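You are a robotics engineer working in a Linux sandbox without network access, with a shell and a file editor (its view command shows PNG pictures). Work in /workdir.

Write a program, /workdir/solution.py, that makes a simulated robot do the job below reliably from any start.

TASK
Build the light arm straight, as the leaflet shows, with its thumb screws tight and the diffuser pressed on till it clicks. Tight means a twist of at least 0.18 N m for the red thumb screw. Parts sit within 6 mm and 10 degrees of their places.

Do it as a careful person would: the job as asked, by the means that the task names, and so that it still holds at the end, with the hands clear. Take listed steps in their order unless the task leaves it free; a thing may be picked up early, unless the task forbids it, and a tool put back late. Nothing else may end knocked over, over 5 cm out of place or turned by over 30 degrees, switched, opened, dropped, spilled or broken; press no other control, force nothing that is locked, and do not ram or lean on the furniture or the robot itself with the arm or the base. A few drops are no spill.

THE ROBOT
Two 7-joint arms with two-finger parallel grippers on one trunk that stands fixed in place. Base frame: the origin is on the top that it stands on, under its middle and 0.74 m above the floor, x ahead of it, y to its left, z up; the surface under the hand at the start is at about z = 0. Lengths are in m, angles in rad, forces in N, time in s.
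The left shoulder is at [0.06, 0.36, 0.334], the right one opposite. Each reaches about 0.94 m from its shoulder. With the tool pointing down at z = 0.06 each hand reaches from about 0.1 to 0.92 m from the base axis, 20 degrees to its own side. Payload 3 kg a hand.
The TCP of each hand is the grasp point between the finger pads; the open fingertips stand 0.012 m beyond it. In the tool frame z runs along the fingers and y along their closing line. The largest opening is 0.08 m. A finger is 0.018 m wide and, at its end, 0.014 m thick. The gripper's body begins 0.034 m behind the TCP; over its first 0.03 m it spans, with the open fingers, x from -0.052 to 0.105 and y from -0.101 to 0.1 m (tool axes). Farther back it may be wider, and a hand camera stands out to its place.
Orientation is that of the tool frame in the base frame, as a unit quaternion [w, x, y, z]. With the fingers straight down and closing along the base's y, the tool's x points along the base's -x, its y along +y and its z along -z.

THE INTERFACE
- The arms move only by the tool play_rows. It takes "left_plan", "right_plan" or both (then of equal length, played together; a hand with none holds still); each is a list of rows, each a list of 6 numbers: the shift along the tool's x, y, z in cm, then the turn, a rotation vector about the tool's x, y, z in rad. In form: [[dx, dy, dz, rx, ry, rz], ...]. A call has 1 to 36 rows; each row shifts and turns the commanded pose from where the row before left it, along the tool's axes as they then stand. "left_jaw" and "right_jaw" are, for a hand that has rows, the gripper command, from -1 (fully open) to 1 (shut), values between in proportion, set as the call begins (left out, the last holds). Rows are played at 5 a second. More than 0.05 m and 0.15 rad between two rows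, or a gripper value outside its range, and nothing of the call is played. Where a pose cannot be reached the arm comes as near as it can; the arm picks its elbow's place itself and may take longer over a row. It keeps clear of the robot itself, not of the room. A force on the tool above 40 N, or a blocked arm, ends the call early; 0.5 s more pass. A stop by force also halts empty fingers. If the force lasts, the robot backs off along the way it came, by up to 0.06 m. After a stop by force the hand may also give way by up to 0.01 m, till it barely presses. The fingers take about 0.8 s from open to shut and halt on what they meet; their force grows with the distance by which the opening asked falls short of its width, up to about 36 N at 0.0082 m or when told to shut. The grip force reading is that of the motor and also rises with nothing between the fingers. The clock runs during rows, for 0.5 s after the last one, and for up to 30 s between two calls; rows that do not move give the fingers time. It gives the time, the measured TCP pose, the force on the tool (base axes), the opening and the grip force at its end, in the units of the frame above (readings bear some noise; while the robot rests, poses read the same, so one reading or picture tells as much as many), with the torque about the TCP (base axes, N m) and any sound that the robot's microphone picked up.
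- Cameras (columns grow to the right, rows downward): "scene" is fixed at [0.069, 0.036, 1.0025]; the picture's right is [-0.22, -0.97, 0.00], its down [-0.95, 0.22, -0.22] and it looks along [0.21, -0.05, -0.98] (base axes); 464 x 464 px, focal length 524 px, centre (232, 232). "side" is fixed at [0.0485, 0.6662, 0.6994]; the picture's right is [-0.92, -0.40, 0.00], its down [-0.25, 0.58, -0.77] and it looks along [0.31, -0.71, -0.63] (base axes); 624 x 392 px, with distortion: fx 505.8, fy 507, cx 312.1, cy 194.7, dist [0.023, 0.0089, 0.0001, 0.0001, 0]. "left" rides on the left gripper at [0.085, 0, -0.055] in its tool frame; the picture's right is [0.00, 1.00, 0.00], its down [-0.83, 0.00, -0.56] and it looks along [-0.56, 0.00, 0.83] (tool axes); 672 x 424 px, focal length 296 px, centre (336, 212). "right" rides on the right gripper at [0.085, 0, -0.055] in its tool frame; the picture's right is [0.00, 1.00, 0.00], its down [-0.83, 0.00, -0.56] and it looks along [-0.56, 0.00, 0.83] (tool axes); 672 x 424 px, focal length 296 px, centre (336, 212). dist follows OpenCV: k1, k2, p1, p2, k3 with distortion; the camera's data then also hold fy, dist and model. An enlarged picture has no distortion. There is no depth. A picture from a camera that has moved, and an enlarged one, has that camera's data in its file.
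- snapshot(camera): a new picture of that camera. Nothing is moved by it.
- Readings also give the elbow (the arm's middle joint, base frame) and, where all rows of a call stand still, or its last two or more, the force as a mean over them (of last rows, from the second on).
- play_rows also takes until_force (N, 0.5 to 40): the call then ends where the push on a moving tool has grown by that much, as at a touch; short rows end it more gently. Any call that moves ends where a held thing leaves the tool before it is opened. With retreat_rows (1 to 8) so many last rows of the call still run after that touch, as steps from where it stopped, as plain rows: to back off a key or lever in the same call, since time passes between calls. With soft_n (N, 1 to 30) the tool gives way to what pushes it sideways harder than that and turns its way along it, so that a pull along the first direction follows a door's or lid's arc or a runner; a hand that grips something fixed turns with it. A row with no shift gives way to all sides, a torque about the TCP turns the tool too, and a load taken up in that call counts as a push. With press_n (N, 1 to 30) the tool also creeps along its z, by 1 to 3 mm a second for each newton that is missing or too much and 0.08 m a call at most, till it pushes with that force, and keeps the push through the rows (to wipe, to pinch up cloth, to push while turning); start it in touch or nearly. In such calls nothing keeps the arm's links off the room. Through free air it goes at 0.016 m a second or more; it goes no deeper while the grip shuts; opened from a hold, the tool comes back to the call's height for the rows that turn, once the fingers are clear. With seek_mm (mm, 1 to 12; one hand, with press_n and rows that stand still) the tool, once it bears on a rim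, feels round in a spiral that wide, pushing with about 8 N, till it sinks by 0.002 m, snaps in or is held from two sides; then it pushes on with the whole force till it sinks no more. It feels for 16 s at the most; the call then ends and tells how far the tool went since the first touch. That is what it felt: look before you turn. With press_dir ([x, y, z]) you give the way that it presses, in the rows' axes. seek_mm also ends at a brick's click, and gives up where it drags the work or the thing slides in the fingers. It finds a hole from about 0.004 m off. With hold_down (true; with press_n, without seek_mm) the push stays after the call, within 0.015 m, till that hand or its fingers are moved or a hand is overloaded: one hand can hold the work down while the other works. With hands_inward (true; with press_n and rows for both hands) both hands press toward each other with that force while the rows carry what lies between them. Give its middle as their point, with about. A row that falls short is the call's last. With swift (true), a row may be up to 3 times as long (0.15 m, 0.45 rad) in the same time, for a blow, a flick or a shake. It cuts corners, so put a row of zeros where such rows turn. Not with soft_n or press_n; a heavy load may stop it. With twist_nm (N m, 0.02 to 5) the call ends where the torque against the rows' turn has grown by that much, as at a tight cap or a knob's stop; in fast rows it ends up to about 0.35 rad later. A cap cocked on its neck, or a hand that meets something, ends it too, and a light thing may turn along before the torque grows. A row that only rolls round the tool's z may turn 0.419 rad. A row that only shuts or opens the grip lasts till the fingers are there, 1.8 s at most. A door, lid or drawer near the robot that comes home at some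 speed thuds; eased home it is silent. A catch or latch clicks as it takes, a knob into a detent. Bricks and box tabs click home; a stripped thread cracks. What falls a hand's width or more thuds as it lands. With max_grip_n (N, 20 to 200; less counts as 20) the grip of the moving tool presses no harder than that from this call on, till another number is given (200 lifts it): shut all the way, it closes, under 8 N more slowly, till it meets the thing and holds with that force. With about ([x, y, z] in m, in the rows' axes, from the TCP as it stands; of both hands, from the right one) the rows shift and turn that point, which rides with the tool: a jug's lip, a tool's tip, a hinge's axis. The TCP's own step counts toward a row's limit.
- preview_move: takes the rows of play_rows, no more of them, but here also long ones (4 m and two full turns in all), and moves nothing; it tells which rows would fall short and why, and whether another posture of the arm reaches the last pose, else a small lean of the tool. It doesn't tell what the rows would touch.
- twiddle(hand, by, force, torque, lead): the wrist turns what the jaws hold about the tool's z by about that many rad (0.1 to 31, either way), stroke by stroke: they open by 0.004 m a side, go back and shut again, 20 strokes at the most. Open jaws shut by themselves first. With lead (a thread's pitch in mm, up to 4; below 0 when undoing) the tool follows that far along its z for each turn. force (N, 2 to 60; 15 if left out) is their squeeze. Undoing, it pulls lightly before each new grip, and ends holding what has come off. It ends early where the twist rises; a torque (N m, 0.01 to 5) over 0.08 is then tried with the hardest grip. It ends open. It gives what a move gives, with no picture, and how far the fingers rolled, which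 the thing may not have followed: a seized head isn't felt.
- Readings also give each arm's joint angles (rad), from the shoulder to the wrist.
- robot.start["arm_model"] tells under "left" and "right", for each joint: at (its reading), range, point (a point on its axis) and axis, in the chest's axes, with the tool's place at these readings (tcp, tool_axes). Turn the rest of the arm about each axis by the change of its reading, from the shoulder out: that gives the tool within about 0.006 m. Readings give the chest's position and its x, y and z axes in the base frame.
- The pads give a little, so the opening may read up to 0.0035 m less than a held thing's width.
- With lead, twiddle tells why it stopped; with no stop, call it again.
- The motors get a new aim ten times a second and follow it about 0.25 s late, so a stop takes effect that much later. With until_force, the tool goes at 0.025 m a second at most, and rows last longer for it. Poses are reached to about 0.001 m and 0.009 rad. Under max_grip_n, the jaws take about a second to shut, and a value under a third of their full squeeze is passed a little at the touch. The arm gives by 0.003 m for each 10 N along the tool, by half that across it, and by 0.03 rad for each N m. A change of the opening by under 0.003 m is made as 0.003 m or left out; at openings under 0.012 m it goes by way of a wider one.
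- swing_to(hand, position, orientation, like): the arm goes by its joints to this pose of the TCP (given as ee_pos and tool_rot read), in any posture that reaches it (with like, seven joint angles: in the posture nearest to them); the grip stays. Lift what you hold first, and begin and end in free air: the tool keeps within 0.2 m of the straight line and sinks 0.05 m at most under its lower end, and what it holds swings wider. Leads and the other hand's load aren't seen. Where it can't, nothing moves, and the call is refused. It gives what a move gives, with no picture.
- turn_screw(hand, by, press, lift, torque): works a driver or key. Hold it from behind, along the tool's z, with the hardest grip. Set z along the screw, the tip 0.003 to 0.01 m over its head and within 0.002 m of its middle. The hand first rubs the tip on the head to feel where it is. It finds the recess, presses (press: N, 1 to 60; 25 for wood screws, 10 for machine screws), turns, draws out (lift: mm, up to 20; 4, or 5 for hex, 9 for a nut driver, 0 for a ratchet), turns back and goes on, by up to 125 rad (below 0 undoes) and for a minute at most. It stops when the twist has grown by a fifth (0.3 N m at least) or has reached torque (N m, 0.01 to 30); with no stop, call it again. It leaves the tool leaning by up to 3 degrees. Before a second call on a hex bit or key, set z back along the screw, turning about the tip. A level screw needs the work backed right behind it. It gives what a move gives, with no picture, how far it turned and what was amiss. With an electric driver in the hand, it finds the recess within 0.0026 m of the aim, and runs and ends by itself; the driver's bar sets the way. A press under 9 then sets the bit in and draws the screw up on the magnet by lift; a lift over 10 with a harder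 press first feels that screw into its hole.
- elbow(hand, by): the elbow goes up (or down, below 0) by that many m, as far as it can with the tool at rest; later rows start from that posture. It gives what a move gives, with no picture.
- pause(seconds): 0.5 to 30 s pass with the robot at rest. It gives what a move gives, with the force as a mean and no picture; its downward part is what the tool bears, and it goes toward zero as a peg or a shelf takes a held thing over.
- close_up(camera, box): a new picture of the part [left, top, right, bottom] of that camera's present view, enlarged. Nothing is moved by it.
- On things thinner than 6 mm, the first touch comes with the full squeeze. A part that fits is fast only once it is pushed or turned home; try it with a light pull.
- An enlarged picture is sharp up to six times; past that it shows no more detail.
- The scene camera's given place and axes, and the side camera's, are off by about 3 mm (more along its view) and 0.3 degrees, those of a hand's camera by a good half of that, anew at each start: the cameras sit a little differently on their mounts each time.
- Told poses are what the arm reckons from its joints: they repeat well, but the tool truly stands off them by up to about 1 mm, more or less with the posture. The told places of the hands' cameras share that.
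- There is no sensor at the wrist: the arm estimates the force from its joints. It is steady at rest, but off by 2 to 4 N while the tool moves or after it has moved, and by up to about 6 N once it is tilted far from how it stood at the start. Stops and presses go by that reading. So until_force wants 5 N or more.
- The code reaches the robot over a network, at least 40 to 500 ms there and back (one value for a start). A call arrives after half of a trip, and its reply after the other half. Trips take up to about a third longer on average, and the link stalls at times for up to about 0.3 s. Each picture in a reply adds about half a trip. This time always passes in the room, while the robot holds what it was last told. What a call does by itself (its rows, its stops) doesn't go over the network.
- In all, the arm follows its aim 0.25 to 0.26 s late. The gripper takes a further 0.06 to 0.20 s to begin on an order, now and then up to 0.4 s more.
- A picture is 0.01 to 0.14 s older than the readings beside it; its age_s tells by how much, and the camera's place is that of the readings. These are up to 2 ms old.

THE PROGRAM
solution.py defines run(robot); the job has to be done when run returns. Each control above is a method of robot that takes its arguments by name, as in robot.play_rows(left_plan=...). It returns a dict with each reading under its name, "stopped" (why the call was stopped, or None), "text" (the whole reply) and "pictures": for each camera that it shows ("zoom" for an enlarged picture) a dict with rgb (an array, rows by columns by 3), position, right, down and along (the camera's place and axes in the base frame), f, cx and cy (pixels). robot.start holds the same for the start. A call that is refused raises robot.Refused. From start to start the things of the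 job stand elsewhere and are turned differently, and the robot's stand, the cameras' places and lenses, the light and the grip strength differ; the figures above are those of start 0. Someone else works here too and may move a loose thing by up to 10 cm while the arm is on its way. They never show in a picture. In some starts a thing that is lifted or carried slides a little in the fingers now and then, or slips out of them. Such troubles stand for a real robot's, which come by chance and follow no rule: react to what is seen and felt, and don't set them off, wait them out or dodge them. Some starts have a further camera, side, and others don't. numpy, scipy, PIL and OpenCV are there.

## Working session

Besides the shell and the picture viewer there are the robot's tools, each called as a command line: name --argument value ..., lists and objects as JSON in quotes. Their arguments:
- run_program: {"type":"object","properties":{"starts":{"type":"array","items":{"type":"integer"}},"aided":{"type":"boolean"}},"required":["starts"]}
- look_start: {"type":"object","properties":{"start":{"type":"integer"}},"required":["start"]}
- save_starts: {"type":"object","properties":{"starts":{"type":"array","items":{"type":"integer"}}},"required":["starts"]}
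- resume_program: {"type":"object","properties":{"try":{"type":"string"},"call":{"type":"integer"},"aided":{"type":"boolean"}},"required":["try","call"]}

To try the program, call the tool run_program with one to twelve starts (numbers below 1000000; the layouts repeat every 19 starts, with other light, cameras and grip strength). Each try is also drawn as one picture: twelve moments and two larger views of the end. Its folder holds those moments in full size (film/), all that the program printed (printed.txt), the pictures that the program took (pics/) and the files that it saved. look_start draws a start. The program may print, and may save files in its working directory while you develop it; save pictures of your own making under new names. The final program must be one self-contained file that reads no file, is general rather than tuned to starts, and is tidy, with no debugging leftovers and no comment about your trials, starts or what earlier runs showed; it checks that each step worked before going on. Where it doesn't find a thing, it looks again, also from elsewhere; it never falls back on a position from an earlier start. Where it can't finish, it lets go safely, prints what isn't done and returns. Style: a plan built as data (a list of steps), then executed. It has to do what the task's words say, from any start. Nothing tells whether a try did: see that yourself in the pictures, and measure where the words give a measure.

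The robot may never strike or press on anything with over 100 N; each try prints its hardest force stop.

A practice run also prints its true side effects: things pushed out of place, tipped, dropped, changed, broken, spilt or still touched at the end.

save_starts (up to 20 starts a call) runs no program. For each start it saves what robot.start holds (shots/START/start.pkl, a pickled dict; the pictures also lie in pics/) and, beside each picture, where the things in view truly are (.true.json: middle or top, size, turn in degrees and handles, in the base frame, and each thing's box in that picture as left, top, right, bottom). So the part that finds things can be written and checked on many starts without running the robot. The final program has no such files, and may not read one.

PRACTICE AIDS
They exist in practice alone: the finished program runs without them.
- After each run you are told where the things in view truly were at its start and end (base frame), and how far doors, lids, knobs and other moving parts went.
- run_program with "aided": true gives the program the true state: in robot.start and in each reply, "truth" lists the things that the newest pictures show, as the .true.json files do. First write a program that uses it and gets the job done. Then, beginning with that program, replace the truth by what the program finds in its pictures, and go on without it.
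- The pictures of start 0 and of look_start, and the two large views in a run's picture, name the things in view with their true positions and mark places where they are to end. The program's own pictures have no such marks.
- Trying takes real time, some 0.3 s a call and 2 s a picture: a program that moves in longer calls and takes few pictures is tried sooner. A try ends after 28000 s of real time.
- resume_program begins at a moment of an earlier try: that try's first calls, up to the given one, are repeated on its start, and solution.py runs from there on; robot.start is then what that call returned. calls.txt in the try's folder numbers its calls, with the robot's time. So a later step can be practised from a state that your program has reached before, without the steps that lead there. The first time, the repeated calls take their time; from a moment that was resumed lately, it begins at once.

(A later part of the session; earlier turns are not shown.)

```bash
cd /workdir && cat src/vision.py src/debug.py
```

```text
# ---------------------------------------------------------------- seeing
def likeness(colour, rgb):
    """How much these white-balanced pixels look like the colour: above 0 where they do."""
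    r, g, b = np.moveaxis(np.log(rgb + 0.07), -1, 0)
    if colour == "red":
        return np.minimum(r - g, r - b) - 0.5
    if colour == "gold":
        return np.minimum(g - b - 0.45, r - g + 0.1)
    if colour == "blue":
        return b - r - 0.65
    if colour == "grey":
        return 2 * (r - b + 0.13)
    return (r + g + b) / (3 if colour == "white" else -3)


def camera_pose(picture):
    return frame(picture["position"], picture["along"], picture["right"])


class View:
    """A picture, with the pose of its camera and the colour that grey has in it."""

    def __init__(self, picture, camera, grey):
        self.picture, self.grey, self.shape = picture, grey, picture["rgb"].shape[:2]
        self.camera, self.eye = camera, camera[:3, 3]
        self.f, self.centre = picture["f"], np.array([picture["cx"], picture["cy"]]) - 0.5

    @cached_property
    def rgb(self):
        return cv2.GaussianBlur(self.picture["rgb"].astype(np.float32), (0, 0), 0.6) / np.float32(self.grey)

    def local(self, P):
        return (P - self.eye) @ self.camera[:3, :3]

    def project(self, P):
        d = self.local(P)
        return self.centre + self.f * d[..., :2] / np.maximum(d[..., 2:], 0.004)

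    def pixel(self, P):
        """The size of a pixel at P."""
        return self.local(P)[..., 2] / self.f

    def shows(self, uv, border=0):
        return ((uv >= border) & (uv <= np.array(self.shape[::-1]) - 1 - border)).all(-1)

    def on_level(self, uv, z):
        """The points at height z that these pixels show."""
        d = (np.asarray(uv, float) - self.centre) / self.f
        ray = np.concatenate([d, np.ones_like(d[..., :1])], -1) @ self.camera[:3, :3].T
        return self.eye + ray * ((z - self.eye[2]) / np.minimum(ray[..., 2:], -1e-3))

    def sample(self, image, uv):
        return cv2.remap(image, uv.astype(np.float32), None, cv2.INTER_LINEAR, borderMode=cv2.BORDER_REPLICATE)

    def in_front(self, P):
        """What is left of a convex piece with these corners when it is cut off just before the lens."""
        depth = self.local(P)[:, 2] - 0.015
        a, b = depth > 0, depth <= 0
        cuts = P[a, None] + (depth[a, None] / (depth[a, None] - depth[b]))[..., None] * (P[b] - P[a, None])
        return np.vstack([P[a], cuts.reshape(-1, 3)])

    def mask(self, solids, grow=0):
        mask = np.zeros(self.shape, np.uint8)
        for piece, T in solids:
            if len(P := self.in_front(apply(T, piece.corners))):
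                fill(mask, self.project(P))
        return cv2.dilate(mask, np.ones((2 * grow + 1,) * 2, np.uint8)).astype(bool)


def fill(mask, uv, value=1):
    corners = cv2.convexHull(np.clip(uv, -2e5, 2e5).astype(np.float32))
    cv2.fillConvexPoly(mask, np.round(corners * 16).astype(np.int32), value, shift=4)


def outline(view, pieces, T, spacing):
    """Points along the outline that these pieces have in the view, and its outward normals there."""
    mask, points, normals = np.zeros(view.shape, np.uint8), [], []
    for piece in pieces:
        P = apply(T, piece.corners)
        uv = view.project(P)
        fill(mask, uv)
        ring = cv2.convexHull(uv.astype(np.float32), returnPoints=False)[:, 0]
        after = np.roll(ring, -1)
        edge = uv[after] - uv[ring]
        length = np.linalg.norm(edge, axis=1) + 1e-9
        run = np.cumsum(length)
        steps = np.arange(spacing / 2, run[-1], spacing)
        i = np.searchsorted(run, steps)
        points.append(P[after[i]] + (P[ring[i]] - P[after[i]]) * ((run[i] - steps) / length[i])[:, None])
        normals.append(edge[i, ::-1] * [1, -1] / length[i, None])
    P, normal = np.vstack(points), np.vstack(normals)
    outside = view.project(P) + 1.8 * normal
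    keep = view.shows(outside, 5)
    u, v = np.round(outside[keep]).astype(int).T
    keep[keep] = mask[v, u] == 0
    return P[keep], normal[keep]


def hidden(view, P, solids, margin):
    """Which of the points lie behind, or within a margin of being behind, one of the (piece, pose) pairs."""
    result = np.zeros(len(P), bool)
    for piece, T in solids:
        back = inv(T)
        result |= piece.hides(apply(back, view.eye), apply(back, P), margin)
    return result


def edge_offsets(view, colour, uv, normal, reach):
    """How far out along each normal the colour ends, in pixels, and how clear that edge is."""
    s = np.arange(-reach - 4, reach + 5)
    line = uv[:, None] + s[:, None] * normal[:, None]
    beside = normal[:, None, ::-1] * [1.2, -1.2]
    rgb = sum(view.sample(view.rgb, line + k * beside) for k in (-1, 0, 1)) / 3
    like = likeness(colour, rgb)
    if colour == "white":
        step = np.log(rgb[:, 2:-6] + 0.07) - np.log(rgb[:, 6:-2] + 0.07)
        strength = np.minimum(np.maximum(step.max(-1), -0.6 * step.min(-1)), 0.25) / 0.25
    elif colour == "dark":
        strength = np.minimum(like[:, 2:-6] - like[:, 6:-2], 0.7) / 0.7 * (like[:, 2:-6] > 0.2)
    elif colour == "grey":
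        like = np.clip(like, -0.3, 0.3)
        strength = (like[:, 2:-6] - like[:, 6:-2]) / 0.6
    else:
        behind = np.maximum(np.median(like[:, -4:], axis=1), likeness(colour, np.ones(3)))
        like = np.clip(like - behind[:, None], 0.05, 0.4)
        strength = (like[:, 2:-6] - like[:, 6:-2]) / 0.35
    best = np.argmax(strength * (1 - 0.5 * (s[4:-4] / (reach + 1)) ** 2), axis=1)
    rows, near = np.arange(len(uv))[:, None], best[:, None] + np.arange(1, 6)
    change = ((rgb[:, 2:] - rgb[:, :-2]) ** 2).sum(-1)[rows, near] ** 2 + 1e-12
    return (change * s[near + 1]).sum(1) / change.sum(1), strength[rows[:, 0], best]


def outline_errors(view, kind, T, hiders, reach):
    """The visible outline of a thing at T, and how far from it the picture has its edges."""
    pixel = view.pixel(apply(T, kind.middle))
    spacing = max(2.0, kind.radius / pixel / 40)
    found, beneath = [], [(piece, T) for piece in kind.layers.get(None, ())]
    for colour, pieces in kind.layers.items():
        if colour is not None:
            P, normal = outline(view, pieces, T, spacing)
            seen = ~(hidden(view, P, hiders, 0.7 * MM + pixel) | hidden(view, P, beneath, -0.2 * MM))
            P, normal = P[seen], normal[seen]
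            if len(P):
                found.append((P, normal, *edge_offsets(view, colour, view.project(P), normal, reach)))
            beneath += [(piece, T) for piece in pieces]
    return [np.concatenate(column) for column in zip(*found)]


def in_the_way(view, kind, T, solids):
    """Those of the (piece, pose) pairs that could hide some of a thing near T."""
    middle = apply(T, kind.middle)
    return [(piece, at) for piece, at in solids if piece.hides(
        apply(inv(at), view.eye), apply(inv(at), middle[None]), kind.radius + 8 * MM)[0]]


def exposed(view, kind, T, hiders):
    """A kind without those of its pieces that are all but hidden, such as a prong within a joint."""
    layers = {colour: [piece for piece in pieces if hidden(view, apply(T, piece.points), hiders, MM).mean() < 0.85]
              for colour, pieces in kind.layers.items()}
    part = copy(kind)
    part.layers = {colour: pieces for colour, pieces in layers.items() if pieces}
    return part


def fit(view, kind, guess, hiders, reach, shift, tilt, axes=np.eye(3)):
    """The pose near the guess whose outline lies on the picture's edges, and the share of it that does.

    Shift and tilt tell how far from the guess it is expected along and about the axes.
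    """
    hiders = in_the_way(view, kind, guess, hiders)
    T, blur, pixel = guess, 0.0, view.pixel(apply(guess, kind.middle))
    if pixel <= 0:
        return guess, 0.0
    shown, basis = exposed(view, kind, guess, hiders), block_diag(axes, axes, 1)
    trust = basis / np.array([*shift, *tilt, 0.4 * pixel]) ** 2 @ basis.T
    for share in (1, 1, 0.7, 0.5, 0.35, 0.25, 0.15, 0.1, 0, 0):
        pixels = max(3, int(share * reach / pixel))
        errors = outline_errors(view, shown, T, hiders, pixels)
        if not errors or len(errors[0]) < 20:
            return guess, 0.0
        P, normal, offset, strength = errors
        d, middle = view.local(P), apply(T, kind.middle)
        way = np.column_stack([normal, -(normal * d[:, :2]).sum(1) / d[:, 2]]) @ view.camera[:3, :3].T
        J = np.column_stack([way, np.cross(P - middle, way), np.ones(len(P))])
        error = offset * view.pixel(P) - blur
        off = np.array([*(middle - apply(guess, kind.middle)), *rotvec(T[:3, :3] @ guess[:3, :3].T), blur])
        step, scale = np.zeros(7), pixels * pixel / 3
        for _ in range(3):
            weight = np.clip(strength, 0, 0.6) / (1 + ((error - J @ step) / scale) ** 2) ** 2
            weight *= 60 / len(P) / (0.5 * scale + 0.03 * MM) ** 2
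            step = np.linalg.solve(J.T @ (weight[:, None] * J) + trust, J.T @ (weight * error) - trust @ off)
        T = pose(middle + step[:3], rot(step[3:6])) @ pose(-middle) @ T
        blur += step[6]
    agreement = (strength > 0.15) * np.exp(-((error - J @ step) / (0.15 * MM + 0.8 * pixel)) ** 2)
    lamp_prongs = (kind is LAMP) & (apply(inv(T), P)[:, 0] < -25 * MM)
    return T, np.average(agreement, weights=1 + 2 * lamp_prongs)


def best_fit(view, kind, guesses, *terms, jointed=False):
    """The best of the fits from several guesses. The round things are also tried with their lobes or free prongs turned."""
    spins = {SCREW: (0, 0.26, -0.26), LAMP: (0,) if jointed else (0, 0.17, -0.17, 0.36, -0.36)}.get(kind, (0,))
    fits = [(*fit(view, kind, T @ turn(z=spin), *terms), spin) for T in guesses for spin in spins]
    return max(fits, key=lambda found: found[1] - 0.05 * (kind is LAMP and found[2] != 0))[:2]


def find_plate(view, size, xs, yaws):
    """The pose of a grey rectangle on the blue table whose middle has its x in this range."""
    cell, best = 2 * MM, (-np.inf, None)
    grid = np.stack(np.meshgrid(np.arange(-0.1, 0.9, cell), np.arange(-0.6, 0.6, cell), [0], indexing="ij"), -1)[:, :, 0]
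    for yaw in yaws:
        P = apply(turn(z=yaw), grid)
        uv = view.project(P)
        top = view.sample(likeness("grey", view.rgb), uv)
        top = np.clip(top - np.median(top[100:300, 150:450]), -0.4, 0.4) * view.shows(uv)
        inner, edge, outer = (cv2.boxFilter(top, -1, tuple(int(side / cell) + grow for side in size[::-1]),
                                            normalize=False) for grow in (-10, 0, 10))
        contrast = np.where((P[..., 0] > xs[0]) & (P[..., 0] < xs[1]), 2 * edge - inner - outer, -np.inf)
        if contrast.max() > best[0]:
            best = contrast.max(), pose(P.reshape(-1, 3)[contrast.argmax()]) @ turn(z=yaw)
    return best[1]


def relative_light(view, known, on_board):
    """The logarithm of each pixel's brightness over that of the ground around it."""
    light = np.log(view.rgb.mean(-1) + 0.07)
    for ground in (known & on_board, known & ~on_board):
        if ground.any():
            light[ground] -= np.median(light[ground])
    light[~known] = 0
    scale = min(1.0, 4 * MM ** -1 * view.pixel(view.on_level(view.centre, 0)) / 16)
    small = cv2.resize(light, None, fx=scale, fy=scale, interpolation=cv2.INTER_AREA)
    around = cv2.medianBlur(np.clip(small * 128 + 128, 0, 255).astype(np.uint8), 27)
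    return light - cv2.resize(around / np.float32(128) - 1, light.shape[::-1])


def evidence(view, known, on_board):
    """For each colour, a picture that runs from -1 (surely not) over 0 (can't tell) to 1 (surely so)."""
    maps = {colour: likeness(colour, view.rgb) / 0.2 for colour in ("red", "gold", "blue")}
    plain = -np.max(list(maps.values()), axis=0)
    light = relative_light(view, known, on_board)
    maps["dark"] = np.minimum((-light - 0.45) / 0.2, plain)
    maps["white"] = np.minimum((light - 0.06) / 0.08, likeness("grey", view.rgb) / 0.2 + 0.5)
    return {colour: (np.clip(image, -1, 1) * known).astype(np.float32) for colour, image in maps.items()}


def stencils(view, kind, T, origin, scale, size):
    """Where each colour of a thing at T shows, in a square patch of the view."""
    patch, beneath = np.zeros((size, size), np.uint8), []
    for number, (colour, pieces) in enumerate(kind.layers.items(), 1):
        for piece in pieces if colour else ():
            P = apply(T, piece.corners)
            if not hidden(view, P.mean(0)[None], beneath, -0.2 * MM)[0]:
                fill(patch, (view.project(P) - origin) * scale, number)
        beneath += [(piece, T) for piece in pieces]
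    return {colour: np.float32(patch == number) for number, colour in enumerate(kind.layers, 1) if colour}


def match(view, maps, kind, T, slack):
    """Slides a thing at T on its level to where the evidence for it is greatest: that sum, its share, the pose."""
    middle = apply(T, kind.middle)
    scale = min(1.0, view.pixel(middle) / MM)
    half, extra = (int(length / view.pixel(middle) * scale) + 2 for length in (1.2 * kind.radius, slack))
    uv = view.project(middle)
    warp = np.column_stack([np.eye(2) * scale, half + extra - uv * scale])
    total = area = 0
    for colour, stencil in stencils(view, kind, T, uv - half / scale, scale, 2 * half + 1).items():
        patch = cv2.warpAffine(maps[colour], warp, (2 * (half + extra) + 1,) * 2)
        total, area = total + cv2.matchTemplate(patch, stencil, cv2.TM_CCORR), area + stencil.sum()
    row, column = np.unravel_index(total.argmax(), total.shape)
    there = view.on_level(uv + (np.array([column, row]) - extra) / scale, middle[2])
    return total.max() * (view.pixel(middle) / scale) ** 2, total.max() / max(area, 1), moved(T, there - middle)


def spots(view, maps, kind, most):
    """Pixels round which there is much of a kind's colours, the likeliest first."""
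    image = np.max([maps[colour] for colour in kind.layers if colour], axis=0).clip(0, 1)
    width = kind.radius / view.pixel(view.on_level(view.centre, 0))
    image = cv2.blur(image, (int(width) | 1,) * 2)
    found = []
    while len(found) < most and image.max() > 0.12:
        found.append(np.array(np.unravel_index(image.argmax(), image.shape)[::-1]))
        cv2.circle(image, found[-1].tolist(), int(1.2 * width), 0, -1)
    return found


# ================================================================ development add-on (not part of the final program)
import pickle as _pk, time as _time, sys as _sys
np.set_printoptions(precision=4, suppress=True, linewidth=170)
_LOG = open("log.txt", "w")
_N = dict(view=0, call=0)
def log(*a):
    print(*a, file=_LOG, flush=True)
def desc(T):
    return '%s yaw %.2f up %s' % (np.round(T[:3, 3] * 1000, 2), np.degrees(yaw_of(T)), np.round(T[2, :3], 3))
_call = Arms.call
def _logged_call(self, control, **k):
    t0 = _time.time()
    try:
        r = _call(self, control, **k)
    except self.robot.Refused as e:
        log('   REFUSED', control, {a: np.round(b, 3) if a in ('position', 'like') else b for a, b in k.items() if 'plan' not in a}, str(e)[:200]); raise
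    h = k.get('hand') or ('left' if 'left_plan' in k else 'right')
    opt = {a: (len(b) if 'plan' in a else b) for a, b in k.items() if a not in ('position', 'orientation', 'like', 'hand')}
    log('  %6.1f %s %s %s -> %s F%s w %.4f gf %.0f' % (r['time_s'], control, h, opt, np.round(np.array(r[h + '_ee_pos']) * 1000, 1), r[h + '_contact_force'], r[h + '_gripper_width'], r[h + '_gripper_force']),
        ('q%s' % np.round(r[h + '_joint angles'], 2)) if control == 'swing_to' else '', '(%.1fs)' % (_time.time() - t0))
    known = ('hardest press', 'stops so far', 'time_s', 'left_', 'right_', 'chest', 'left joints', 'right joints')
    for l in r['text'].split('\n'):
        if l and not l.startswith(known): log('         >>', l[:260])
    if r['stopped']: log('         stopped:', r['stopped'])
    return r
Arms.call = _logged_call
_view = Eyes.view
def _logged_view(self, camera, points=None, border=0.0):
    v = _view(self, camera, points, border)
    _N['view'] += 1; v.number = _N['view']
    w = self.world
    pic = dict(v.picture); pic['rgb'] = cv2.imencode('.png', pic['rgb'])[1]
    _pk.dump(dict(picture=pic, camera=v.camera, grey=v.grey, name=camera, error=self.error[camera],
                  reading={k: x for k, x in self.arms.reading.items() if k not in ('pictures', 'arm_model')},
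                  board=w.board and w.board.T, leaflet=w.leaflet and w.leaflet.T,
                  built=[(t.kind.name, t.T) for t in w.built], knobs=[[p.corners for p in t.kind.layers.get("red", ())] if t.kind is not SCREW else [] for t in w.built], loose=[(t.kind.name, t.T) for t in w.loose]), open('v%03d.pkl' % v.number, 'wb'))
    log('  view %d %s f %.0f' % (v.number, camera, v.f))
    return v
Eyes.view = _logged_view
def _wrap(cls, name, before=None, after=None):
    old = getattr(cls, name)
    def new(self, *a, **k):
        t0 = _time.process_time()
        if before: log(before(self, *a, **k))
        r = old(self, *a, **k)
        if after: log(after(self, r, *a, **k), '[%.1fs cpu]' % (_time.process_time() - t0))
        return r
    setattr(cls, name, new)
def _vd(v):
    if not v: return 'None'
    return '%s tool %s z %s y %s lean %.0f open %.0f cost %.2f | grasp %s z %s w %.1f' % (v.hand, np.round(v.tool[:3, 3] * 1000, 1), np.round(v.tool[:3, 2], 2), np.round(v.tool[:3, 1], 2), np.degrees(lean_of(v.tool)), v.opening * 1000, v.cost, np.round(v.grasp.tool[:3, 3] * 1000, 1), np.round(v.grasp.tool[:3, 2], 2), v.grasp.width * 1000)
_last = {}
_bf = best_fit
def best_fit(view, kind, guesses, *terms, **k):
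    r = _bf(view, kind, guesses, *terms, **k); first = _last.get('view') != getattr(view, 'number', 0)
    if first or r[1] > _last['share']: _last.update(share=r[1], guess=guesses[0] if first else _last['guess'], n=len(guesses), T=r[0], terms=terms[1:], view=getattr(view, 'number', 0))
    return r
def _fd(t):
    d = _last['T'] @ inv(_last['guess']); m = apply(_last['guess'], t.kind.middle)
    _pk.dump(dict(kind=t.kind.name, **_last), open('f%03d.pkl' % _N['view'], 'wb'))
    return '%s share %.2f (%d) %s moved %s %.1fdeg' % (t.kind.name, _last['share'], _last['n'], desc(t.T), np.round((apply(d, m) - m) * 1000, 2), np.degrees(gap(d, np.eye(4))[1]))
def _hd(s, h): return 'hold %s axis %s' % (np.round(s.arms.hold[h][:3, 3] * 1000, 2), np.round(s.arms.hold[h][:3, 2], 3))
_id = World.identify
def _ident(self, view, maps, kind, *a):
    r = _id(self, view, maps, kind, *a); log('     identify', kind.name, '%.2f' % r[0], desc(r[1]) if r[1] is not None else None)
    if r[1] is not None: _pk.dump(dict(kind=kind.name, T=r[1], share=r[0]), open('f%03d.pkl' % _N['view'], 'wb'))
    return r
World.identify = _ident
_wrap(Eyes, 'refit', after=lambda s, r, h, t, *a, **k: 'REFIT %s %s' % (r, _fd(t)))
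_wrap(Eyes, 'see_held', after=lambda s, r, h: 'HELD %s %s %s' % (r, _fd(s.arms.held[h]), _hd(s, h)))
_wrap(Eyes, 'see_offered', after=lambda s, r, h, t: 'OFFERED %s %s' % (r, _fd(t)))
_wrap(Eyes, 'calibrate', after=lambda s, r, h: 'CALIBRATED %s %s %s' % (h, np.round(s.error[h][:3, 3] * 1000, 2), np.round(rotvec(s.error[h][:3, :3]) * 1000, 1)))
_wrap(Eyes, 'measure_grip', after=lambda s, r, c: 'GRIP %s leaflet %s scene error %s' % (desc(s.world.built[0].T), desc(s.world.leaflet.T), desc(s.error['scene'])))
_wrap(Eyes, 'survey', before=lambda s: 'SURVEY', after=lambda s, r: 'SURVEYED ' + '; '.join('%s %s%s' % (t.kind.name.split()[1], np.round(t.middle * 1000), '*' * t.inspected) for t in s.world.loose))
_wrap(Eyes, 'inspect', before=lambda s, t: 'INSPECT %s %s' % (t.kind.name, desc(t.T)), after=lambda s, r, t: 'INSPECTED')
_wrap(Planner, 'picking', after=lambda s, r, t, g: 'PICKING %s %s: %s' % (t.kind.name, 'goal' if g else 'aside', _vd(r)))
_wrap(Planner, 'setting_aside', after=lambda s, r, *a: 'ASIDE %s' % _vd(r))
_wrap(Planner, 'meeting', after=lambda s, r, g, a, b: 'MEETING %s %d spread %.0f %s' % (g, len(r), np.degrees(np.arccos(np.clip(a.tool[:3, 2] @ b.tool[:3, 2], -1, 1))), r and np.round(r[0][:3, 2], 2)))
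_wrap(Handler, 'fetch', after=lambda s, r, t, g: 'FETCHED %s' % _vd(r))
_wrap(Builder, 'misfit', after=lambda s, r, b, p: '     misfit %.2f mm %.2f deg' % (r[0] * 1000, np.degrees(r[1])))
_print = print
def print(*a, **k):
    _print(*a, **k)
    if 'file' not in k: log('=====', *a)
```

```bash
cd /workdir && cat fake.py; cat t7.py
```

```text
"""Crude stand-in for the robot, to find crashes and planner gaps offline."""
import sys,os,json,glob,time
os.makedirs('/workdir/tmp/fk%s'%sys.argv[1],exist_ok=True); 
src=''.join(open(f'/workdir/src/{f}.py').read() for f in ('head','kin','shapes','vision','world','arms','eyes','grasps','job','debug'))
os.chdir('/workdir/tmp/fk%s'%sys.argv[1]); open('s.py','w').write(src); exec(compile(src,os.path.abspath('s.py'),'exec'))
cv2.setNumThreads(1)
S=int(sys.argv[1]); rng=np.random.default_rng(S+int(os.environ.get('SEED',0))); SLIP=float(os.environ.get('SLIP',0)); MOVE=float(os.environ.get('MOVE',0))
KINDS={k.name:k for k in (BLUE,GOLD,LAMP,SCREW,DIFFUSER,GRIP)}
COL=dict(red=(170,30,25),blue=(25,70,150),gold=(190,150,30),dark=(35,35,38),white=(200,200,195),grey=(140,142,138)); COL[None]=(120,120,120)
class Fake:
    class Refused(Exception): pass
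    def __init__(s):
        tr={}
        for f in glob.glob(f'/workdir/shots/{S%19}/pics/*.true.json'):
            for t in json.load(open(f))['things']: tr[(t['name'],tuple(t['centre']))]=t
        tr=list(tr.values()); g=[t for t in tr if t['name']=='hand grip'][0]; l=[t for t in tr if 'leaflet' in t['name']][0]
        w=s.w=World(); w.set_board(pose([g['centre'][0],g['centre'][1]-0.0525,0.008])@turn(z=-np.pi/2)); w.built=[Thing(GRIP,w.board.T)]
        w.leaflet=Thing(LEAFLET,pose([*l['centre'][:2],0])@turn(z=np.radians(l['yaw']+90))@pose([-0.0965,0,0]))
        for t in tr:
            K=KINDS.get(t['name'])
            if K not in PARTS: continue
            p=np.array(t['centre']); p[2]=w.ground(p); yaw=np.radians(t['yaw'])
            if K is SCREW:
                if t['tilt']==0: T=min((w.board.T@h for h in HOLDER_SEATS),key=lambda T:np.linalg.norm(T[:2,3]-p[:2]))
                else: T=K.lying(K.ups[2 if t['tilt']>170 else 1 if t['tilt']<80 else 0],yaw+np.pi*rng.integers(2),p)
            else: T=K.lying(UP,yaw,p)
            P=apply(T,K.points); T=moved(T,-UP*min(0,(P[:,2]-w.ground(P)).min()))
            w.loose.append(Thing(K,T))
        s.q={'left':np.array([0.098,-0.487,0.016,2.506,0.01,1.122,0.11]),'right':np.array([0.248,0.281,0.075,1.829,-0.023,1.033,0.333])}
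        s.T={h:tool_at(h,s.q[h]) for h in HANDS}; s.o=dict.fromkeys(HANDS,0.08); s.held={}; s.t=0; s.start=s.reply(); s.said=set()
    def reply(s,stopped=None):
        r=dict(stopped=stopped,text='',time_s=s.t)
        for h in HANDS:
            x,y,z,w=Rotation.from_matrix(s.T[h][:3,:3]).as_quat()
            r.update({h+'_ee_pos':s.T[h][:3,3].tolist(),h+'_tool_rot':[w,x,y,z],h+'_joint angles':s.q[h].tolist(),h+'_gripper_width':s.o[h],h+'_gripper_force':0,h+'_contact_force':[0,0,0]})
        return r
    def warn(s,m):
        if m[:30] not in s.said: print('!!! FAKE',m,'t=%.0f'%s.t)
        s.said.add(m[:30])
    def set(s,h,T,like=None):
        Q=postures(h,T); like=s.q[h] if like is None else like
        if not len(Q): s.warn('unreachable'); return
        s.q[h]=Q[np.linalg.norm(Q-like,axis=1).argmin()]; s.T[h]=T
        if h in s.held: s.held[h][0].T=T@s.held[h][1]
        mine=s.held.get(h,[None])[0]
        for t in s.w.things():
            if t is not mine and np.linalg.norm(t.middle-T[:3,3])<0.25 and hand_distance(T,s.o[h],t.points)<-0.0003: s.warn(f'{h} hits {t.kind.name} {hand_distance(T,s.o[h],t.points)*1000:.1f}')
        P=hand_points(T,s.o[h])
        if s.w.leaflet.distance(P).min()<0: s.warn(f'{h} hits leaflet')
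        if (P[:,2]-s.w.ground(P)).min()<0: s.warn(f'{h} hits ground')
        if hand_distance(s.T[OTHER[h]],s.o[OTHER[h]],P)<0: s.warn('hands collide')
    def pause(s,seconds): s.t+=seconds; return s.reply()
    def preview_move(s,**k): return dict(text='every row is in reach')
    def drop(s,t,spread=0.0):
        P=t.points; K=t.kind
        if K is SCREW and t.T[2,2]>0.95 and abs(t.T[2,3]-0.0585)<0.002: return
        if K is DIFFUSER and any(o.kind is LAMP and np.linalg.norm(o.T[:3,3]+0.014*UP-t.T[:3,3])<0.003 for o in s.w.loose): return
        low=(P[:,2]-s.w.ground(P)).min()
        if low<0.002 and max(t.T[2,:3]@u for u in K.ups)>0.99 or K is SCREW and low<0.002 and abs(t.T[2,2])<0.4: t.T=moved(t.T,-low*UP); return
        for _ in range(200):
            p=t.middle+rng.normal(0,0.03,3); p[2]=s.w.ground(p); T=K.lying(K.ups[rng.integers(len(K.ups))],rng.uniform(0,7),p); n=Thing(K,T)
            if all(o is t or n.distance(o.points).min()>0.002 for o in s.w.things()) and abs(s.w.inside_board(p))>K.radius and s.w.leaflet.distance(n.points).min()>0.002: break
        t.T=T; print('--- FAKE: fell',K.name,desc(T))
    def swing_to(s,hand,position,orientation,like):
        w,x,y,z=orientation; T=pose(position,Rotation.from_quat([x,y,z,w]).as_matrix()); q0=s.q[hand]; s.t+=3
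        if rng.random()<float(os.environ.get('REF',0.03)): raise s.Refused('no way')
        for q in np.linspace(q0,like,6)[1:-1]: s.set(hand,tool_at(hand,q),q)
        if hand in s.held and rng.random()<SLIP:
            t=s.held.pop(hand)[0]; s.o[hand]=0; s.drop(t); return s.reply('the held thing left the tool')
        s.set(hand,T,np.array(like))
        if hand not in s.held and rng.random()<MOVE:
            t=min(s.w.loose,key=lambda t:np.linalg.norm(t.middle-T[:3,3]))
            if abs(apply(inv(s.w.board.T),t.middle)[1])>0.004 and all(t is not v[0] for v in s.held.values()): t.T=moved(t.T,0.01*UP); s.drop(t)
        return s.reply()
    def play_rows(s,until_force=None,max_grip_n=None,**k):
        h='left' if 'left_plan' in k else 'right'; s.t+=0.5+0.2*len(k[h+'_plan'])
        assert len(k[h+'_plan'])<=36 and all(np.linalg.norm(r[:3])<=5 and np.linalg.norm(r[3:])<=0.15 for r in k[h+'_plan'])
        if h+'_jaw' in k:
            o=(1-k[h+'_jaw'])*0.04
            if o>s.o[h] and h in s.held:
                t=s.held.pop(h)[0]
                if not any(v[0] is t for v in s.held.values()): s.drop(t)
            elif o<s.o[h]:
                for t in s.w.loose:
                    P=apply(inv(s.T[h]),t.points); P=P[(np.abs(P-[0,0,0.003])<[0.009,s.o[h]/2,0.009]).all(1)]
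                    if len(P)>3 and np.ptp(P[:,1])>o:
                        o=np.ptp(P[:,1]); 
                        if t.kind is SCREW and o<0.02 and o>0.0122:
                            ax=inv(s.T[h])[:3,:3]@t.T[:3,2]; c=apply(t.T,[0,0,-0.006]); t.T=pose(c,rot(s.T[h][:3,:3]@np.cross(ax,[0,np.sign(ax[1]),0])))@pose(-c)@t.T; o=0.012
                            P=apply(inv(s.T[h]),c[None])
                        t.T=moved(t.T,-s.T[h][:3,1]*(P[:,1].max()+P[:,1].min())/2); s.held[h]=(t,inv(s.T[h])@t.T)
            s.o[h]=o
        for r in k[h+'_plan']:
            if not any(r): continue
            n=4 if until_force else 1; T0=s.T[h]
            for i in range(1,n+1):
                T=T0@pose(np.array(r[:3])/100*i/n,rot(np.array(r[3:])*i/n))
                if until_force and T[2,3]<s.T[h][2,3]-1e-4:
                    if h in s.held and len(s.held)==1:
                        t,H=s.held[h]; z=(T@H)[2,3]
                        if t.kind is SCREW and (T@H)[2,2]>0.95 and z<0.0583 or t.kind is DIFFUSER and z<0.0218 and abs(apply(inv(s.w.board.T),t.middle)[1])<0.004: return s.reply('force')
                    elif s.o[h]==0 and T[2,3]<0.0503: return dict(s.reply('force'),text='heard: snap')
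                s.set(h,T)
        return s.reply()
    def twiddle(s,hand,by,torque,lead):
        t=min((t for t in s.w.loose if t.kind is SCREW),key=lambda t:np.linalg.norm(t.T[:3,3]-s.T[hand][:3,3])); s.t+=60
        d=min(0.0024,t.T[2,3]-0.0535); t.T=moved(t.T,-d*UP); s.o[hand]=0.0385; s.set(hand,moved(s.T[hand],-d*UP))
        return s.reply('the twist at the wrist rose to the torque asked for' if d<0.0024 else None)
    def shot(s,camera,box=None):
        if camera=='scene': C=frame([0.069,0.036,1.0025],[0.21,-0.05,-0.98],[-0.22,-0.97,0]); W,H,f=464,464,524
        else: C=s.T[camera]@frame([0.085,0,-0.055],[-0.5625,0,0.8268],[0,1,0]); W,H,f=672,424,296
        cx,cy=W/2,H/2
        if box: k=W/(box[2]-box[0]); cx,cy,f=(cx-box[0])*k,(cy-box[1])*k,f*k
        pic=dict(position=C[:3,3],right=C[:3,0],down=C[:3,1],along=C[:3,2],f=f*2,cx=cx*2,cy=cy*2,rgb=np.zeros((2*H,2*W,3),np.uint8)); v=View(pic,C,1); im=pic['rgb']; im[:]=(95,120,138)
        def draw(P,c):
            d=v.local(P)[:,2]
            if d.max()<0.02: return
            if d.min()<0.02:
                a,b=P[d>=0.02],P[d<0.02]; da,db=d[d>=0.02][:,None,None],d[d<0.02][None,:,None]
                P=np.vstack([a,(a[:,None]+(b[None]-a[:,None])*(da-0.02)/(da-db)).reshape(-1,3)])
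            fill(im,v.project(P),c)
        draw(apply(s.w.board.T,BOARD.corners),COL['grey']); draw(apply(s.w.leaflet.T,LEAFLET.corners),(175,172,165))
        items=[]
        for t in s.w.things():
            for col,ps in t.kind.layers.items():
                for p in ps: P=apply(t.T,p.corners); items.append((np.linalg.norm(t.middle-v.eye)+(0 if t.kind is not SCREW else -0.01),np.linalg.norm(P.mean(0)-v.eye),P,COL[col]))
        for h in HANDS:
            hs=hand_solids(s.T[h],s.o[h])
            for p,T in link_solids(h,s.q[h])*(h!=camera)+hs[:4 if h==camera else None]:
                P=apply(T,p.corners); items.append((np.linalg.norm(P.mean(0)-v.eye)-0.004,0,P,(190,195,195)))
            for p in pads(s.o[h]).layers['dark']: P=apply(s.T[h],p.corners); items.append((np.linalg.norm(P.mean(0)-v.eye)-0.03*(h==camera and h not in s.held),0,P,COL['dark']))
        for _,_,P,c in sorted(items,key=lambda i:(-i[0],-i[1])): draw(P,c)
        pic.update(rgb=cv2.resize(im,(W,H),interpolation=cv2.INTER_AREA),f=f,cx=cx,cy=cy); return pic
    def snapshot(s,camera): return dict(pictures={camera:s.shot(camera)})
    def close_up(s,camera,box): return dict(pictures={'zoom':s.shot(camera,box)})
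r=Fake(); t0=time.time(); run(r)
print('layout',S,'sim %.0f s, cpu %.0f s, %d views'%(r.t,time.time()-t0,_N['view']))
for t in r.w.loose: print('  ',t.kind.name,desc(inv(r.w.board.T)@t.T))
# re-run all recorded refits
import sys,re; exec(open('/workdir/dev.py').read())
for run in sys.argv[1:]:
    L=open(f'/workdir/runs/{run}/log.txt').read().split('\n'); n=0; ch=[]
    for l in L:
        m=re.match(r'  view (\d+)',l)
        if m: n=int(m[1])
        if not l.startswith('REFIT'): continue
        r=Rec(run,n); f=pickle.load(open(f'/workdir/runs/{run}/f{n:03d}.pkl','rb')); K=KINDS[f['kind']]
        if 'guess' not in f: continue
        own=min([t for t in r.world.things() if t.kind.name==K.name],key=lambda t:gap(t.T,f['guess'])[0])
        e=Eyes(None,r.arms,r.world); e.view=lambda *a,**k:r.view
        reach,_,tilt=f['terms'][:3]
        sh={}
        _b=best_fit
        def best_fit(*a,**k):
            x=_b(*a,**k); sh['s']=max(sh.get('s',0),x[1]); return x
        ok=e.refit(r.name,own,reach,tilt); best_fit=_b
        d=gap(own.T,f['T'])
        ch.append(sh['s']-f['share'])
        if sh['s']<0.72 or d[0]>0.0006 or (d[1]>0.01 and K is not SCREW): print(run,n,K.name,ok,'%.2f -> %.2f'%(f['share'],sh['s']),'%.1fmm %.1fdeg'%(d[0]*1e3,np.degrees(d[1])),desc(own.T))
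    print(run,'mean change',np.mean(ch),len(ch))
```

```bash
cd /workdir && cat dev.py | head -60; ls runs | tail -12; time (printf "%s\n" 015_start22 015_start29 015_start31 015_start34 | OMP_NUM_THREADS=1 xargs -P2 -I{} python3 t7.py {} 2>&1 | tail -70)
```

```text
import pickle,json,glob,os,sys,time
for f in ('head','kin','shapes','vision','world','arms','eyes','grasps','job'):
    if os.path.exists(f'/workdir/src/{f}.py'): exec(compile(open(f'/workdir/src/{f}.py').read(),f'/workdir/src/{f}.py','exec'))
np.set_printoptions(precision=4,suppress=True,linewidth=170)
def load(path):
    if path.endswith('.pkl'): return pickle.load(open(path,'rb'))
    p=json.load(open(path[:-4]+'.json')); p={k:(np.array(v) if isinstance(v,list) else v) for k,v in p.items()}
    p['rgb']=cv2.imread(path)[...,::-1].copy(); return p
def proj(pic,P):
    d=np.asarray(P,float)-pic['position']; z=d@pic['along']
    return np.stack([pic['cx']+pic['f']*(d@pic['right'])/z, pic['cy']+pic['f']*(d@pic['down'])/z],-1),z
def tile(ims,cols,name,scale=1):
    if scale!=1: ims=[cv2.resize(i,None,fx=scale,fy=scale,interpolation=cv2.INTER_AREA) for i in ims]
    h=max(i.shape[0] for i in ims); w=max(i.shape[1] for i in ims)
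    W=np.zeros((h*((len(ims)+cols-1)//cols),w*cols,3),np.uint8)
    for k,im in enumerate(ims): W[k//cols*h:k//cols*h+im.shape[0],k%cols*w:k%cols*w+im.shape[1]]=im
    cv2.imwrite(f'/workdir/tmp/{name}.png',W[...,::-1])
def wire(im,pic,solids,col=(0,255,0)):
    for s,T in solids:
        uv,z=proj(pic,apply(T,s.corners))
        if z.min()<0.005: continue
        cv2.polylines(im,[np.round((cv2.convexHull(uv.astype(np.float32))-0.5)*16).astype(np.int32)],True,col,1,cv2.LINE_AA,4)
    return im
def mkview(pic,grey=(140,145,140)): return View(pic,camera_pose(pic),grey)
def show(view,items,hiders=(),k=1,text=None):
    im=np.clip(view.rgb*145,0,255).astype(np.uint8)
    if k!=1: im=cv2.resize(im,None,fx=k,fy=k,interpolation=cv2.INTER_CUBIC)
    for kind,T in items:
        hd=in_the_way(view,kind,T,hiders); e=outline_errors(view,exposed(view,kind,T,hd),T,hd,3)
        if not e: continue
        P,n,off,st=e; uv=(view.project(P)+0.5)*k-0.5
        for p,o,s in zip(uv,off,st):
            c=(255,0,255) if s<0.15 else (0,255,0) if abs(o)<1.3 else (255,255,0)
            cv2.circle(im,tuple(np.round(p*16).astype(int)),14,c,-1,cv2.LINE_AA,4)
    if text: cv2.putText(im,text,(3,16),0,0.55,(255,255,0),1,cv2.LINE_AA)
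    return im
def desc(T):
    return '%s yaw %.2f up %s'%(np.round(T[:3,3]*1000,2),np.degrees(yaw_of(T)),np.round(np.degrees(np.arcsin(np.clip(T[2,:2],-1,1))),2))
KINDS={k.name:k for k in (BLUE,GOLD,LAMP,SCREW,DIFFUSER,GRIP)}
class Rec:
    def __init__(s,run,n):
        d=pickle.load(open(f'/workdir/runs/{run}/v{n:03d}.pkl','rb')); s.d=d
        pic=dict(d['picture']); pic['rgb']=cv2.imdecode(pic['rgb'],1); s.pic=pic
        s.view=View(pic,d['camera'],d['grey']); s.name=d['name']
        w=s.world=World()
        if d['board'] is not None: w.set_board(d['board'])
        if d['leaflet'] is not None: w.leaflet=Thing(LEAFLET,d['leaflet'])
        w.built=[Thing(KINDS[k],T) for k,T in d['built']]; w.loose=[Thing(KINDS[k],T) for k,T in d['loose']]
        for t,k in zip(w.built,d.get('knobs',())):
            if k: t.kind=Kind(t.kind.name,{'red':[Solid(c) for c in k],**t.kind.layers},plug=t.kind.plug,fork=t.kind.fork)
        class R: start=d['reading']
        s.arms=Arms(R,w); s.tool=s.arms.tool(s.name) if s.name!='scene' else None
014_start0
014_start1
014_start15
014_start8
015_start22
015_start27
015_start29
015_start31
015_start34
015_start35
016_start29
017_start22
015_start22 21 long blue arm True 0.95 -> 0.94 1.1mm 0.1deg [364.6  104.05   7.82] yaw -89.93 up [-0.28 -0.  ]
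015_start22 35 long blue arm True 0.67 -> 0.67 0.0mm 0.0deg [364.97 101.81   8.49] yaw -89.74 up [-0.17 -0.21]
015_start22 79 short gold arm True 0.70 -> 0.70 0.0mm 0.0deg [363.62  38.26   7.81] yaw -90.28 up [-0.04 -0.45]
015_start22 mean change -0.0017084042109433522 51
015_start29 65 short gold arm True 0.92 -> 0.85 1.4mm 0.1deg [365.22 -12.53   7.96] yaw -89.79 up [-0.85  0.26]
015_start29 79 short gold arm True 0.90 -> 0.86 0.7mm 0.0deg [365.3 -11.8   9.7] yaw -89.87 up [-0.76  0.12]
015_start29 83 short gold arm True 0.84 -> 0.90 0.7mm 0.0deg [365.36 -11.56   9.81] yaw -89.70 up [-0.8   0.04]
015_start29 mean change -0.0019200640212178024 58
015_start34 20 long blue arm True 0.95 -> 0.95 1.1mm 0.1deg [365.06 100.87   7.58] yaw -90.17 up [-0.21  0.04]
015_start34 mean change -0.0011334727802149417 9
015_start31 21 long blue arm True 0.96 -> 0.93 1.3mm 0.1deg [314.18   2.97   7.64] yaw -89.82 up [-0.26 -0.12]
015_start31 mean change -0.001710623708953788 53
real	0m19.181s
user	0m28.929s
sys	0m0.411s
```

```bash
cd /workdir && for s in 22 29 31 35 27 34; do echo "== $s"; grep -v "^Done" runs/015_start$s/printed.txt | head -20; done
```

```text
== 22
Trying to stand the third thumb screw in its joint: the left arm finds no way there
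== 29
Trying to slide the long blue arm into the grip: the right hand did not get hold of the red thumb screw
Trying to slide the long blue arm into the grip: the right arm finds no way there
Trying to slide the short gold arm into the blue one: the short gold arm does not sit right in its joint
Trying to slide the lamp into the gold arm: the left arm finds no way there
Trying to slide the lamp into the gold arm: the left arm finds no way there
== 31
Trying to stand the second thumb screw in its joint: the left hand can't come to the right one
== 35
Trying to stand the second thumb screw in its joint: the short gold arm has shifted in its joint
Trying to stand the second thumb screw in its joint: the short gold arm has shifted in its joint
Trying to stand the second thumb screw in its joint: the short gold arm has shifted in its joint
Trying to slide the short gold arm into the blue one: the short gold arm does not sit right in its joint
Trying to stand the third thumb screw in its joint: the right hand met something
Trying to stand the third thumb screw in its joint: the right hand met something
== 27
Trying to slide the long blue arm into the grip: the short gold arm slipped out of the left hand
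Trying to slide the short gold arm into the blue one: the short gold arm slipped out of the left hand
Trying to slide the short gold arm into the blue one: the left arm was stopped: stopped (left hand): the held thing left the tool; the commanded pose is now the measured one
Trying to slide the short gold arm into the blue one: no hand can get at the short gold arm
Trying to slide the short gold arm into the blue one: no hand can get at the short gold arm
Trying to slide the short gold arm into the blue one: no hand can get at the short gold arm
Trying to slide the short gold arm into the blue one: no hand can get at the short gold arm
Trying to slide the short gold arm into the blue one: no hand can get at the short gold arm
Trying to slide the short gold arm into the blue one: no hand can get at the short gold arm
Not done: slide the short gold arm into the blue one
Not done: stand the second thumb screw in its joint
Not done: tighten the second thumb screw
Not done: slide the lamp into the gold arm
Not done: stand the third thumb screw in its joint
Not done: tighten the third thumb screw
Not done: set the diffuser on the lamp
Not done: press the diffuser on till it clicks
== 34
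Trying to stand the first thumb screw in its joint: the red thumb screw sits badly in the right hand
Trying to stand the first thumb screw in its joint: the red thumb screw sits badly in the right hand
Trying to stand the first thumb screw in its joint: the red thumb screw sits badly in the right hand
Trying to stand the first thumb screw in its joint: the red thumb screw sits badly in the right hand
Trying to stand the first thumb screw in its joint: the red thumb screw sits badly in the right hand
Trying to stand the first thumb screw in its joint: the red thumb screw sits badly in the right hand
Trying to stand the first thumb screw in its joint: the red thumb screw sits badly in the right hand
Trying to stand the first thumb screw in its joint: the red thumb screw sits badly in the right hand
Trying to take the hands clear: something lies where the red thumb screw should go
Trying to take the hands clear: something lies where the red thumb screw should go
Trying to take the hands clear: the red thumb screw slipped out of the right hand
Not done: stand the first thumb screw in its joint
Not done: tighten the first thumb screw
Not done: slide the short gold arm into the blue one
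Not done: stand the second thumb screw in its joint
Not done: tighten the second thumb screw
Not done: slide the lamp into the gold arm
Not done: stand the third thumb screw in its joint
Not done: tighten the third thumb screw
Not done: set the diffuser on the lamp
```

```bash
cd /workdir && grep -n "slipped\|left the tool\|PICKING\|ASIDE\|HELD" runs/015_start27/log.txt | cut -c1-230 | head -60
```

```text
47:PICKING short gold arm aside: left tool [333.6 -66.4  22.6] z [ 0. -0. -1.] y [ 0.32  0.95 -0.  ] lean 0 open 29 cost 0.44 | grasp [ 0.   0.  14.8] z [ 0.  0. -1.] w 15.4 [0.1s cpu]
56:===== Trying to slide the long blue arm into the grip: the short gold arm slipped out of the left hand
84:PICKING short gold arm aside: left tool [337.9 -68.9  22.5] z [ 0. -0. -1.] y [ 0.33  0.94 -0.  ] lean 0 open 29 cost 0.57 | grasp [-4.   0.  14.8] z [ 0.  0. -1.] w 15.4 [0.1s cpu]
96:HELD True short gold arm share 0.87 (1) [333.89 -68.79 100.11] yaw 160.65 up [-0.    -0.001  1.   ] moved [-0.38  0.18  0.22] 0.6deg hold [ 4.33  0.09 14.53] axis [ 0.01  -0.005 -1.   ] [0.1s cpu]
97:ASIDE left tool [176.8 -86.8  14.5] z [ 0.01 -0.   -1.  ] y [-0.71 -0.71 -0.01] lean 1 open 30 cost 0.68 | grasp [-4.5  0.  14.5] z [ 0.01  0.01 -1.  ] w 15.9 [0.3s cpu]
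101:HELD True short gold arm share 0.85 (1) [180.25 -89.05  99.71] yaw -45.08 up [-0.005  0.001  1.   ] moved [ 0.33  1.66 -0.38] 0.1deg hold [ 3.39 -1.29 14.92] axis [ 0.01  -0.007 -1.   ] [0.1s cpu]
115:PICKING long blue arm goal: right tool [200.8 219.6  14.2] z [ 0.  0. -1.] y [-1.   -0.08 -0.  ] lean 0 open 29 cost 0.89 | grasp [-22.    0.   14.8] z [ 0.  0. -1.] w 15.4 [0.4s cpu]
127:HELD True long blue arm share 0.89 (1) [202.13 196.99 100.14] yaw -85.92 up [ 0.003 -0.005  1.   ] moved [ 0.3  -0.2   0.24] 0.5deg hold [22.19 -0.3  14.51] axis [ 0.004  0.003 -1.   ] [0.1s cpu]
132:HELD True long blue arm share 0.91 (1) [365.01 -70.49 100.6 ] yaw -90.12 up [-0.004  0.002  1.   ] moved [0.07 0.42 0.15] 0.2deg hold [21.75 -0.39 14.36] axis [ 0.007  0.005 -1.   ] [0.1s cpu]
214:PICKING red thumb screw goal: left tool [429.2 -13.1  23.5] z [ 0.19  0.26 -0.95] y [ 0.8 -0.6 -0. ] lean 19 open 24 cost 1.03 | grasp [  8.    0.6 -24. ] z [-1.   -0.08 -0.  ] w 10.0 [6.3s cpu]
226:HELD True red thumb screw share 0.96 (1) [442.72   8.64 115.49] yaw -157.34 up [0.929 0.187 0.32 ] moved [-1.16  0.57 -0.25] 6.8deg hold [23.69 -1.75  8.35] axis [ 1.    -0.021  0.008] [0.1s cpu]
231:HELD True red thumb screw share 0.96 (1) [339.11  -3.92 228.39] yaw 27.44 up [0.385 0.087 0.919] moved [ 0.07  1.67 -0.46] 0.2deg hold [22.85 -0.46  7.56] axis [ 1.    -0.02   0.011] [0.1s cpu]
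249:HELD True red thumb screw share 0.97 (1) [338.23  -5.14 227.27] yaw 27.54 up [0.416 0.091 0.905] moved [ 0.65 -0.29 -0.33] 0.2deg hold [-1.36 -0.51  1.47] axis [-0.172  0.003 -0.985] [0.1s cpu]
263:HELD True red thumb screw share 0.97 (1) [364.55  -5.84 111.86] yaw 89.39 up [-0.004 -0.005  1.   ] moved [-0.   -0.55 -2.02] 0.6deg hold [-0.63 -0.38  3.4 ] axis [-0.179  0.004 -0.984] [0.1s cpu]
267:HELD True red thumb screw share 0.94 (1) [366.34  -8.58  85.2 ] yaw 89.61 up [0.001 0.004 1.   ] moved [ 0.4  -0.36 -0.07] 0.1deg hold [-0.2  -0.73  3.39] axis [-0.179  0.003 -0.984] [0.1s cpu]
334:PICKING short gold arm goal: left tool [178.7 -88.9  19.7] z [ 0.12 -0.12 -0.98] y [-0.7  -0.71 -0.  ] lean 10 open 29 cost 0.87 | grasp [-2.   0.  20.1] z [ 0.17  0.   -0.98] w 15.4 [1.5s cpu]
345:===== Trying to slide the short gold arm into the blue one: the short gold arm slipped out of the left hand
348:         >> stopped (left hand): the held thing left the tool; the commanded pose is now the measured one
349:         stopped: stopped (left hand): the held thing left the tool; the commanded pose is now the measured one
350:===== Trying to slide the short gold arm into the blue one: the left arm was stopped: stopped (left hand): the held thing left the tool; the commanded pose is now the measured one
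374:PICKING short gold arm goal: None [0.8s cpu]
399:PICKING short gold arm goal: None [0.8s cpu]
424:PICKING short gold arm goal: None [0.8s cpu]
449:PICKING short gold arm goal: None [0.8s cpu]
474:PICKING short gold arm goal: None [0.8s cpu]
499:PICKING short gold arm goal: None [0.8s cpu]
```

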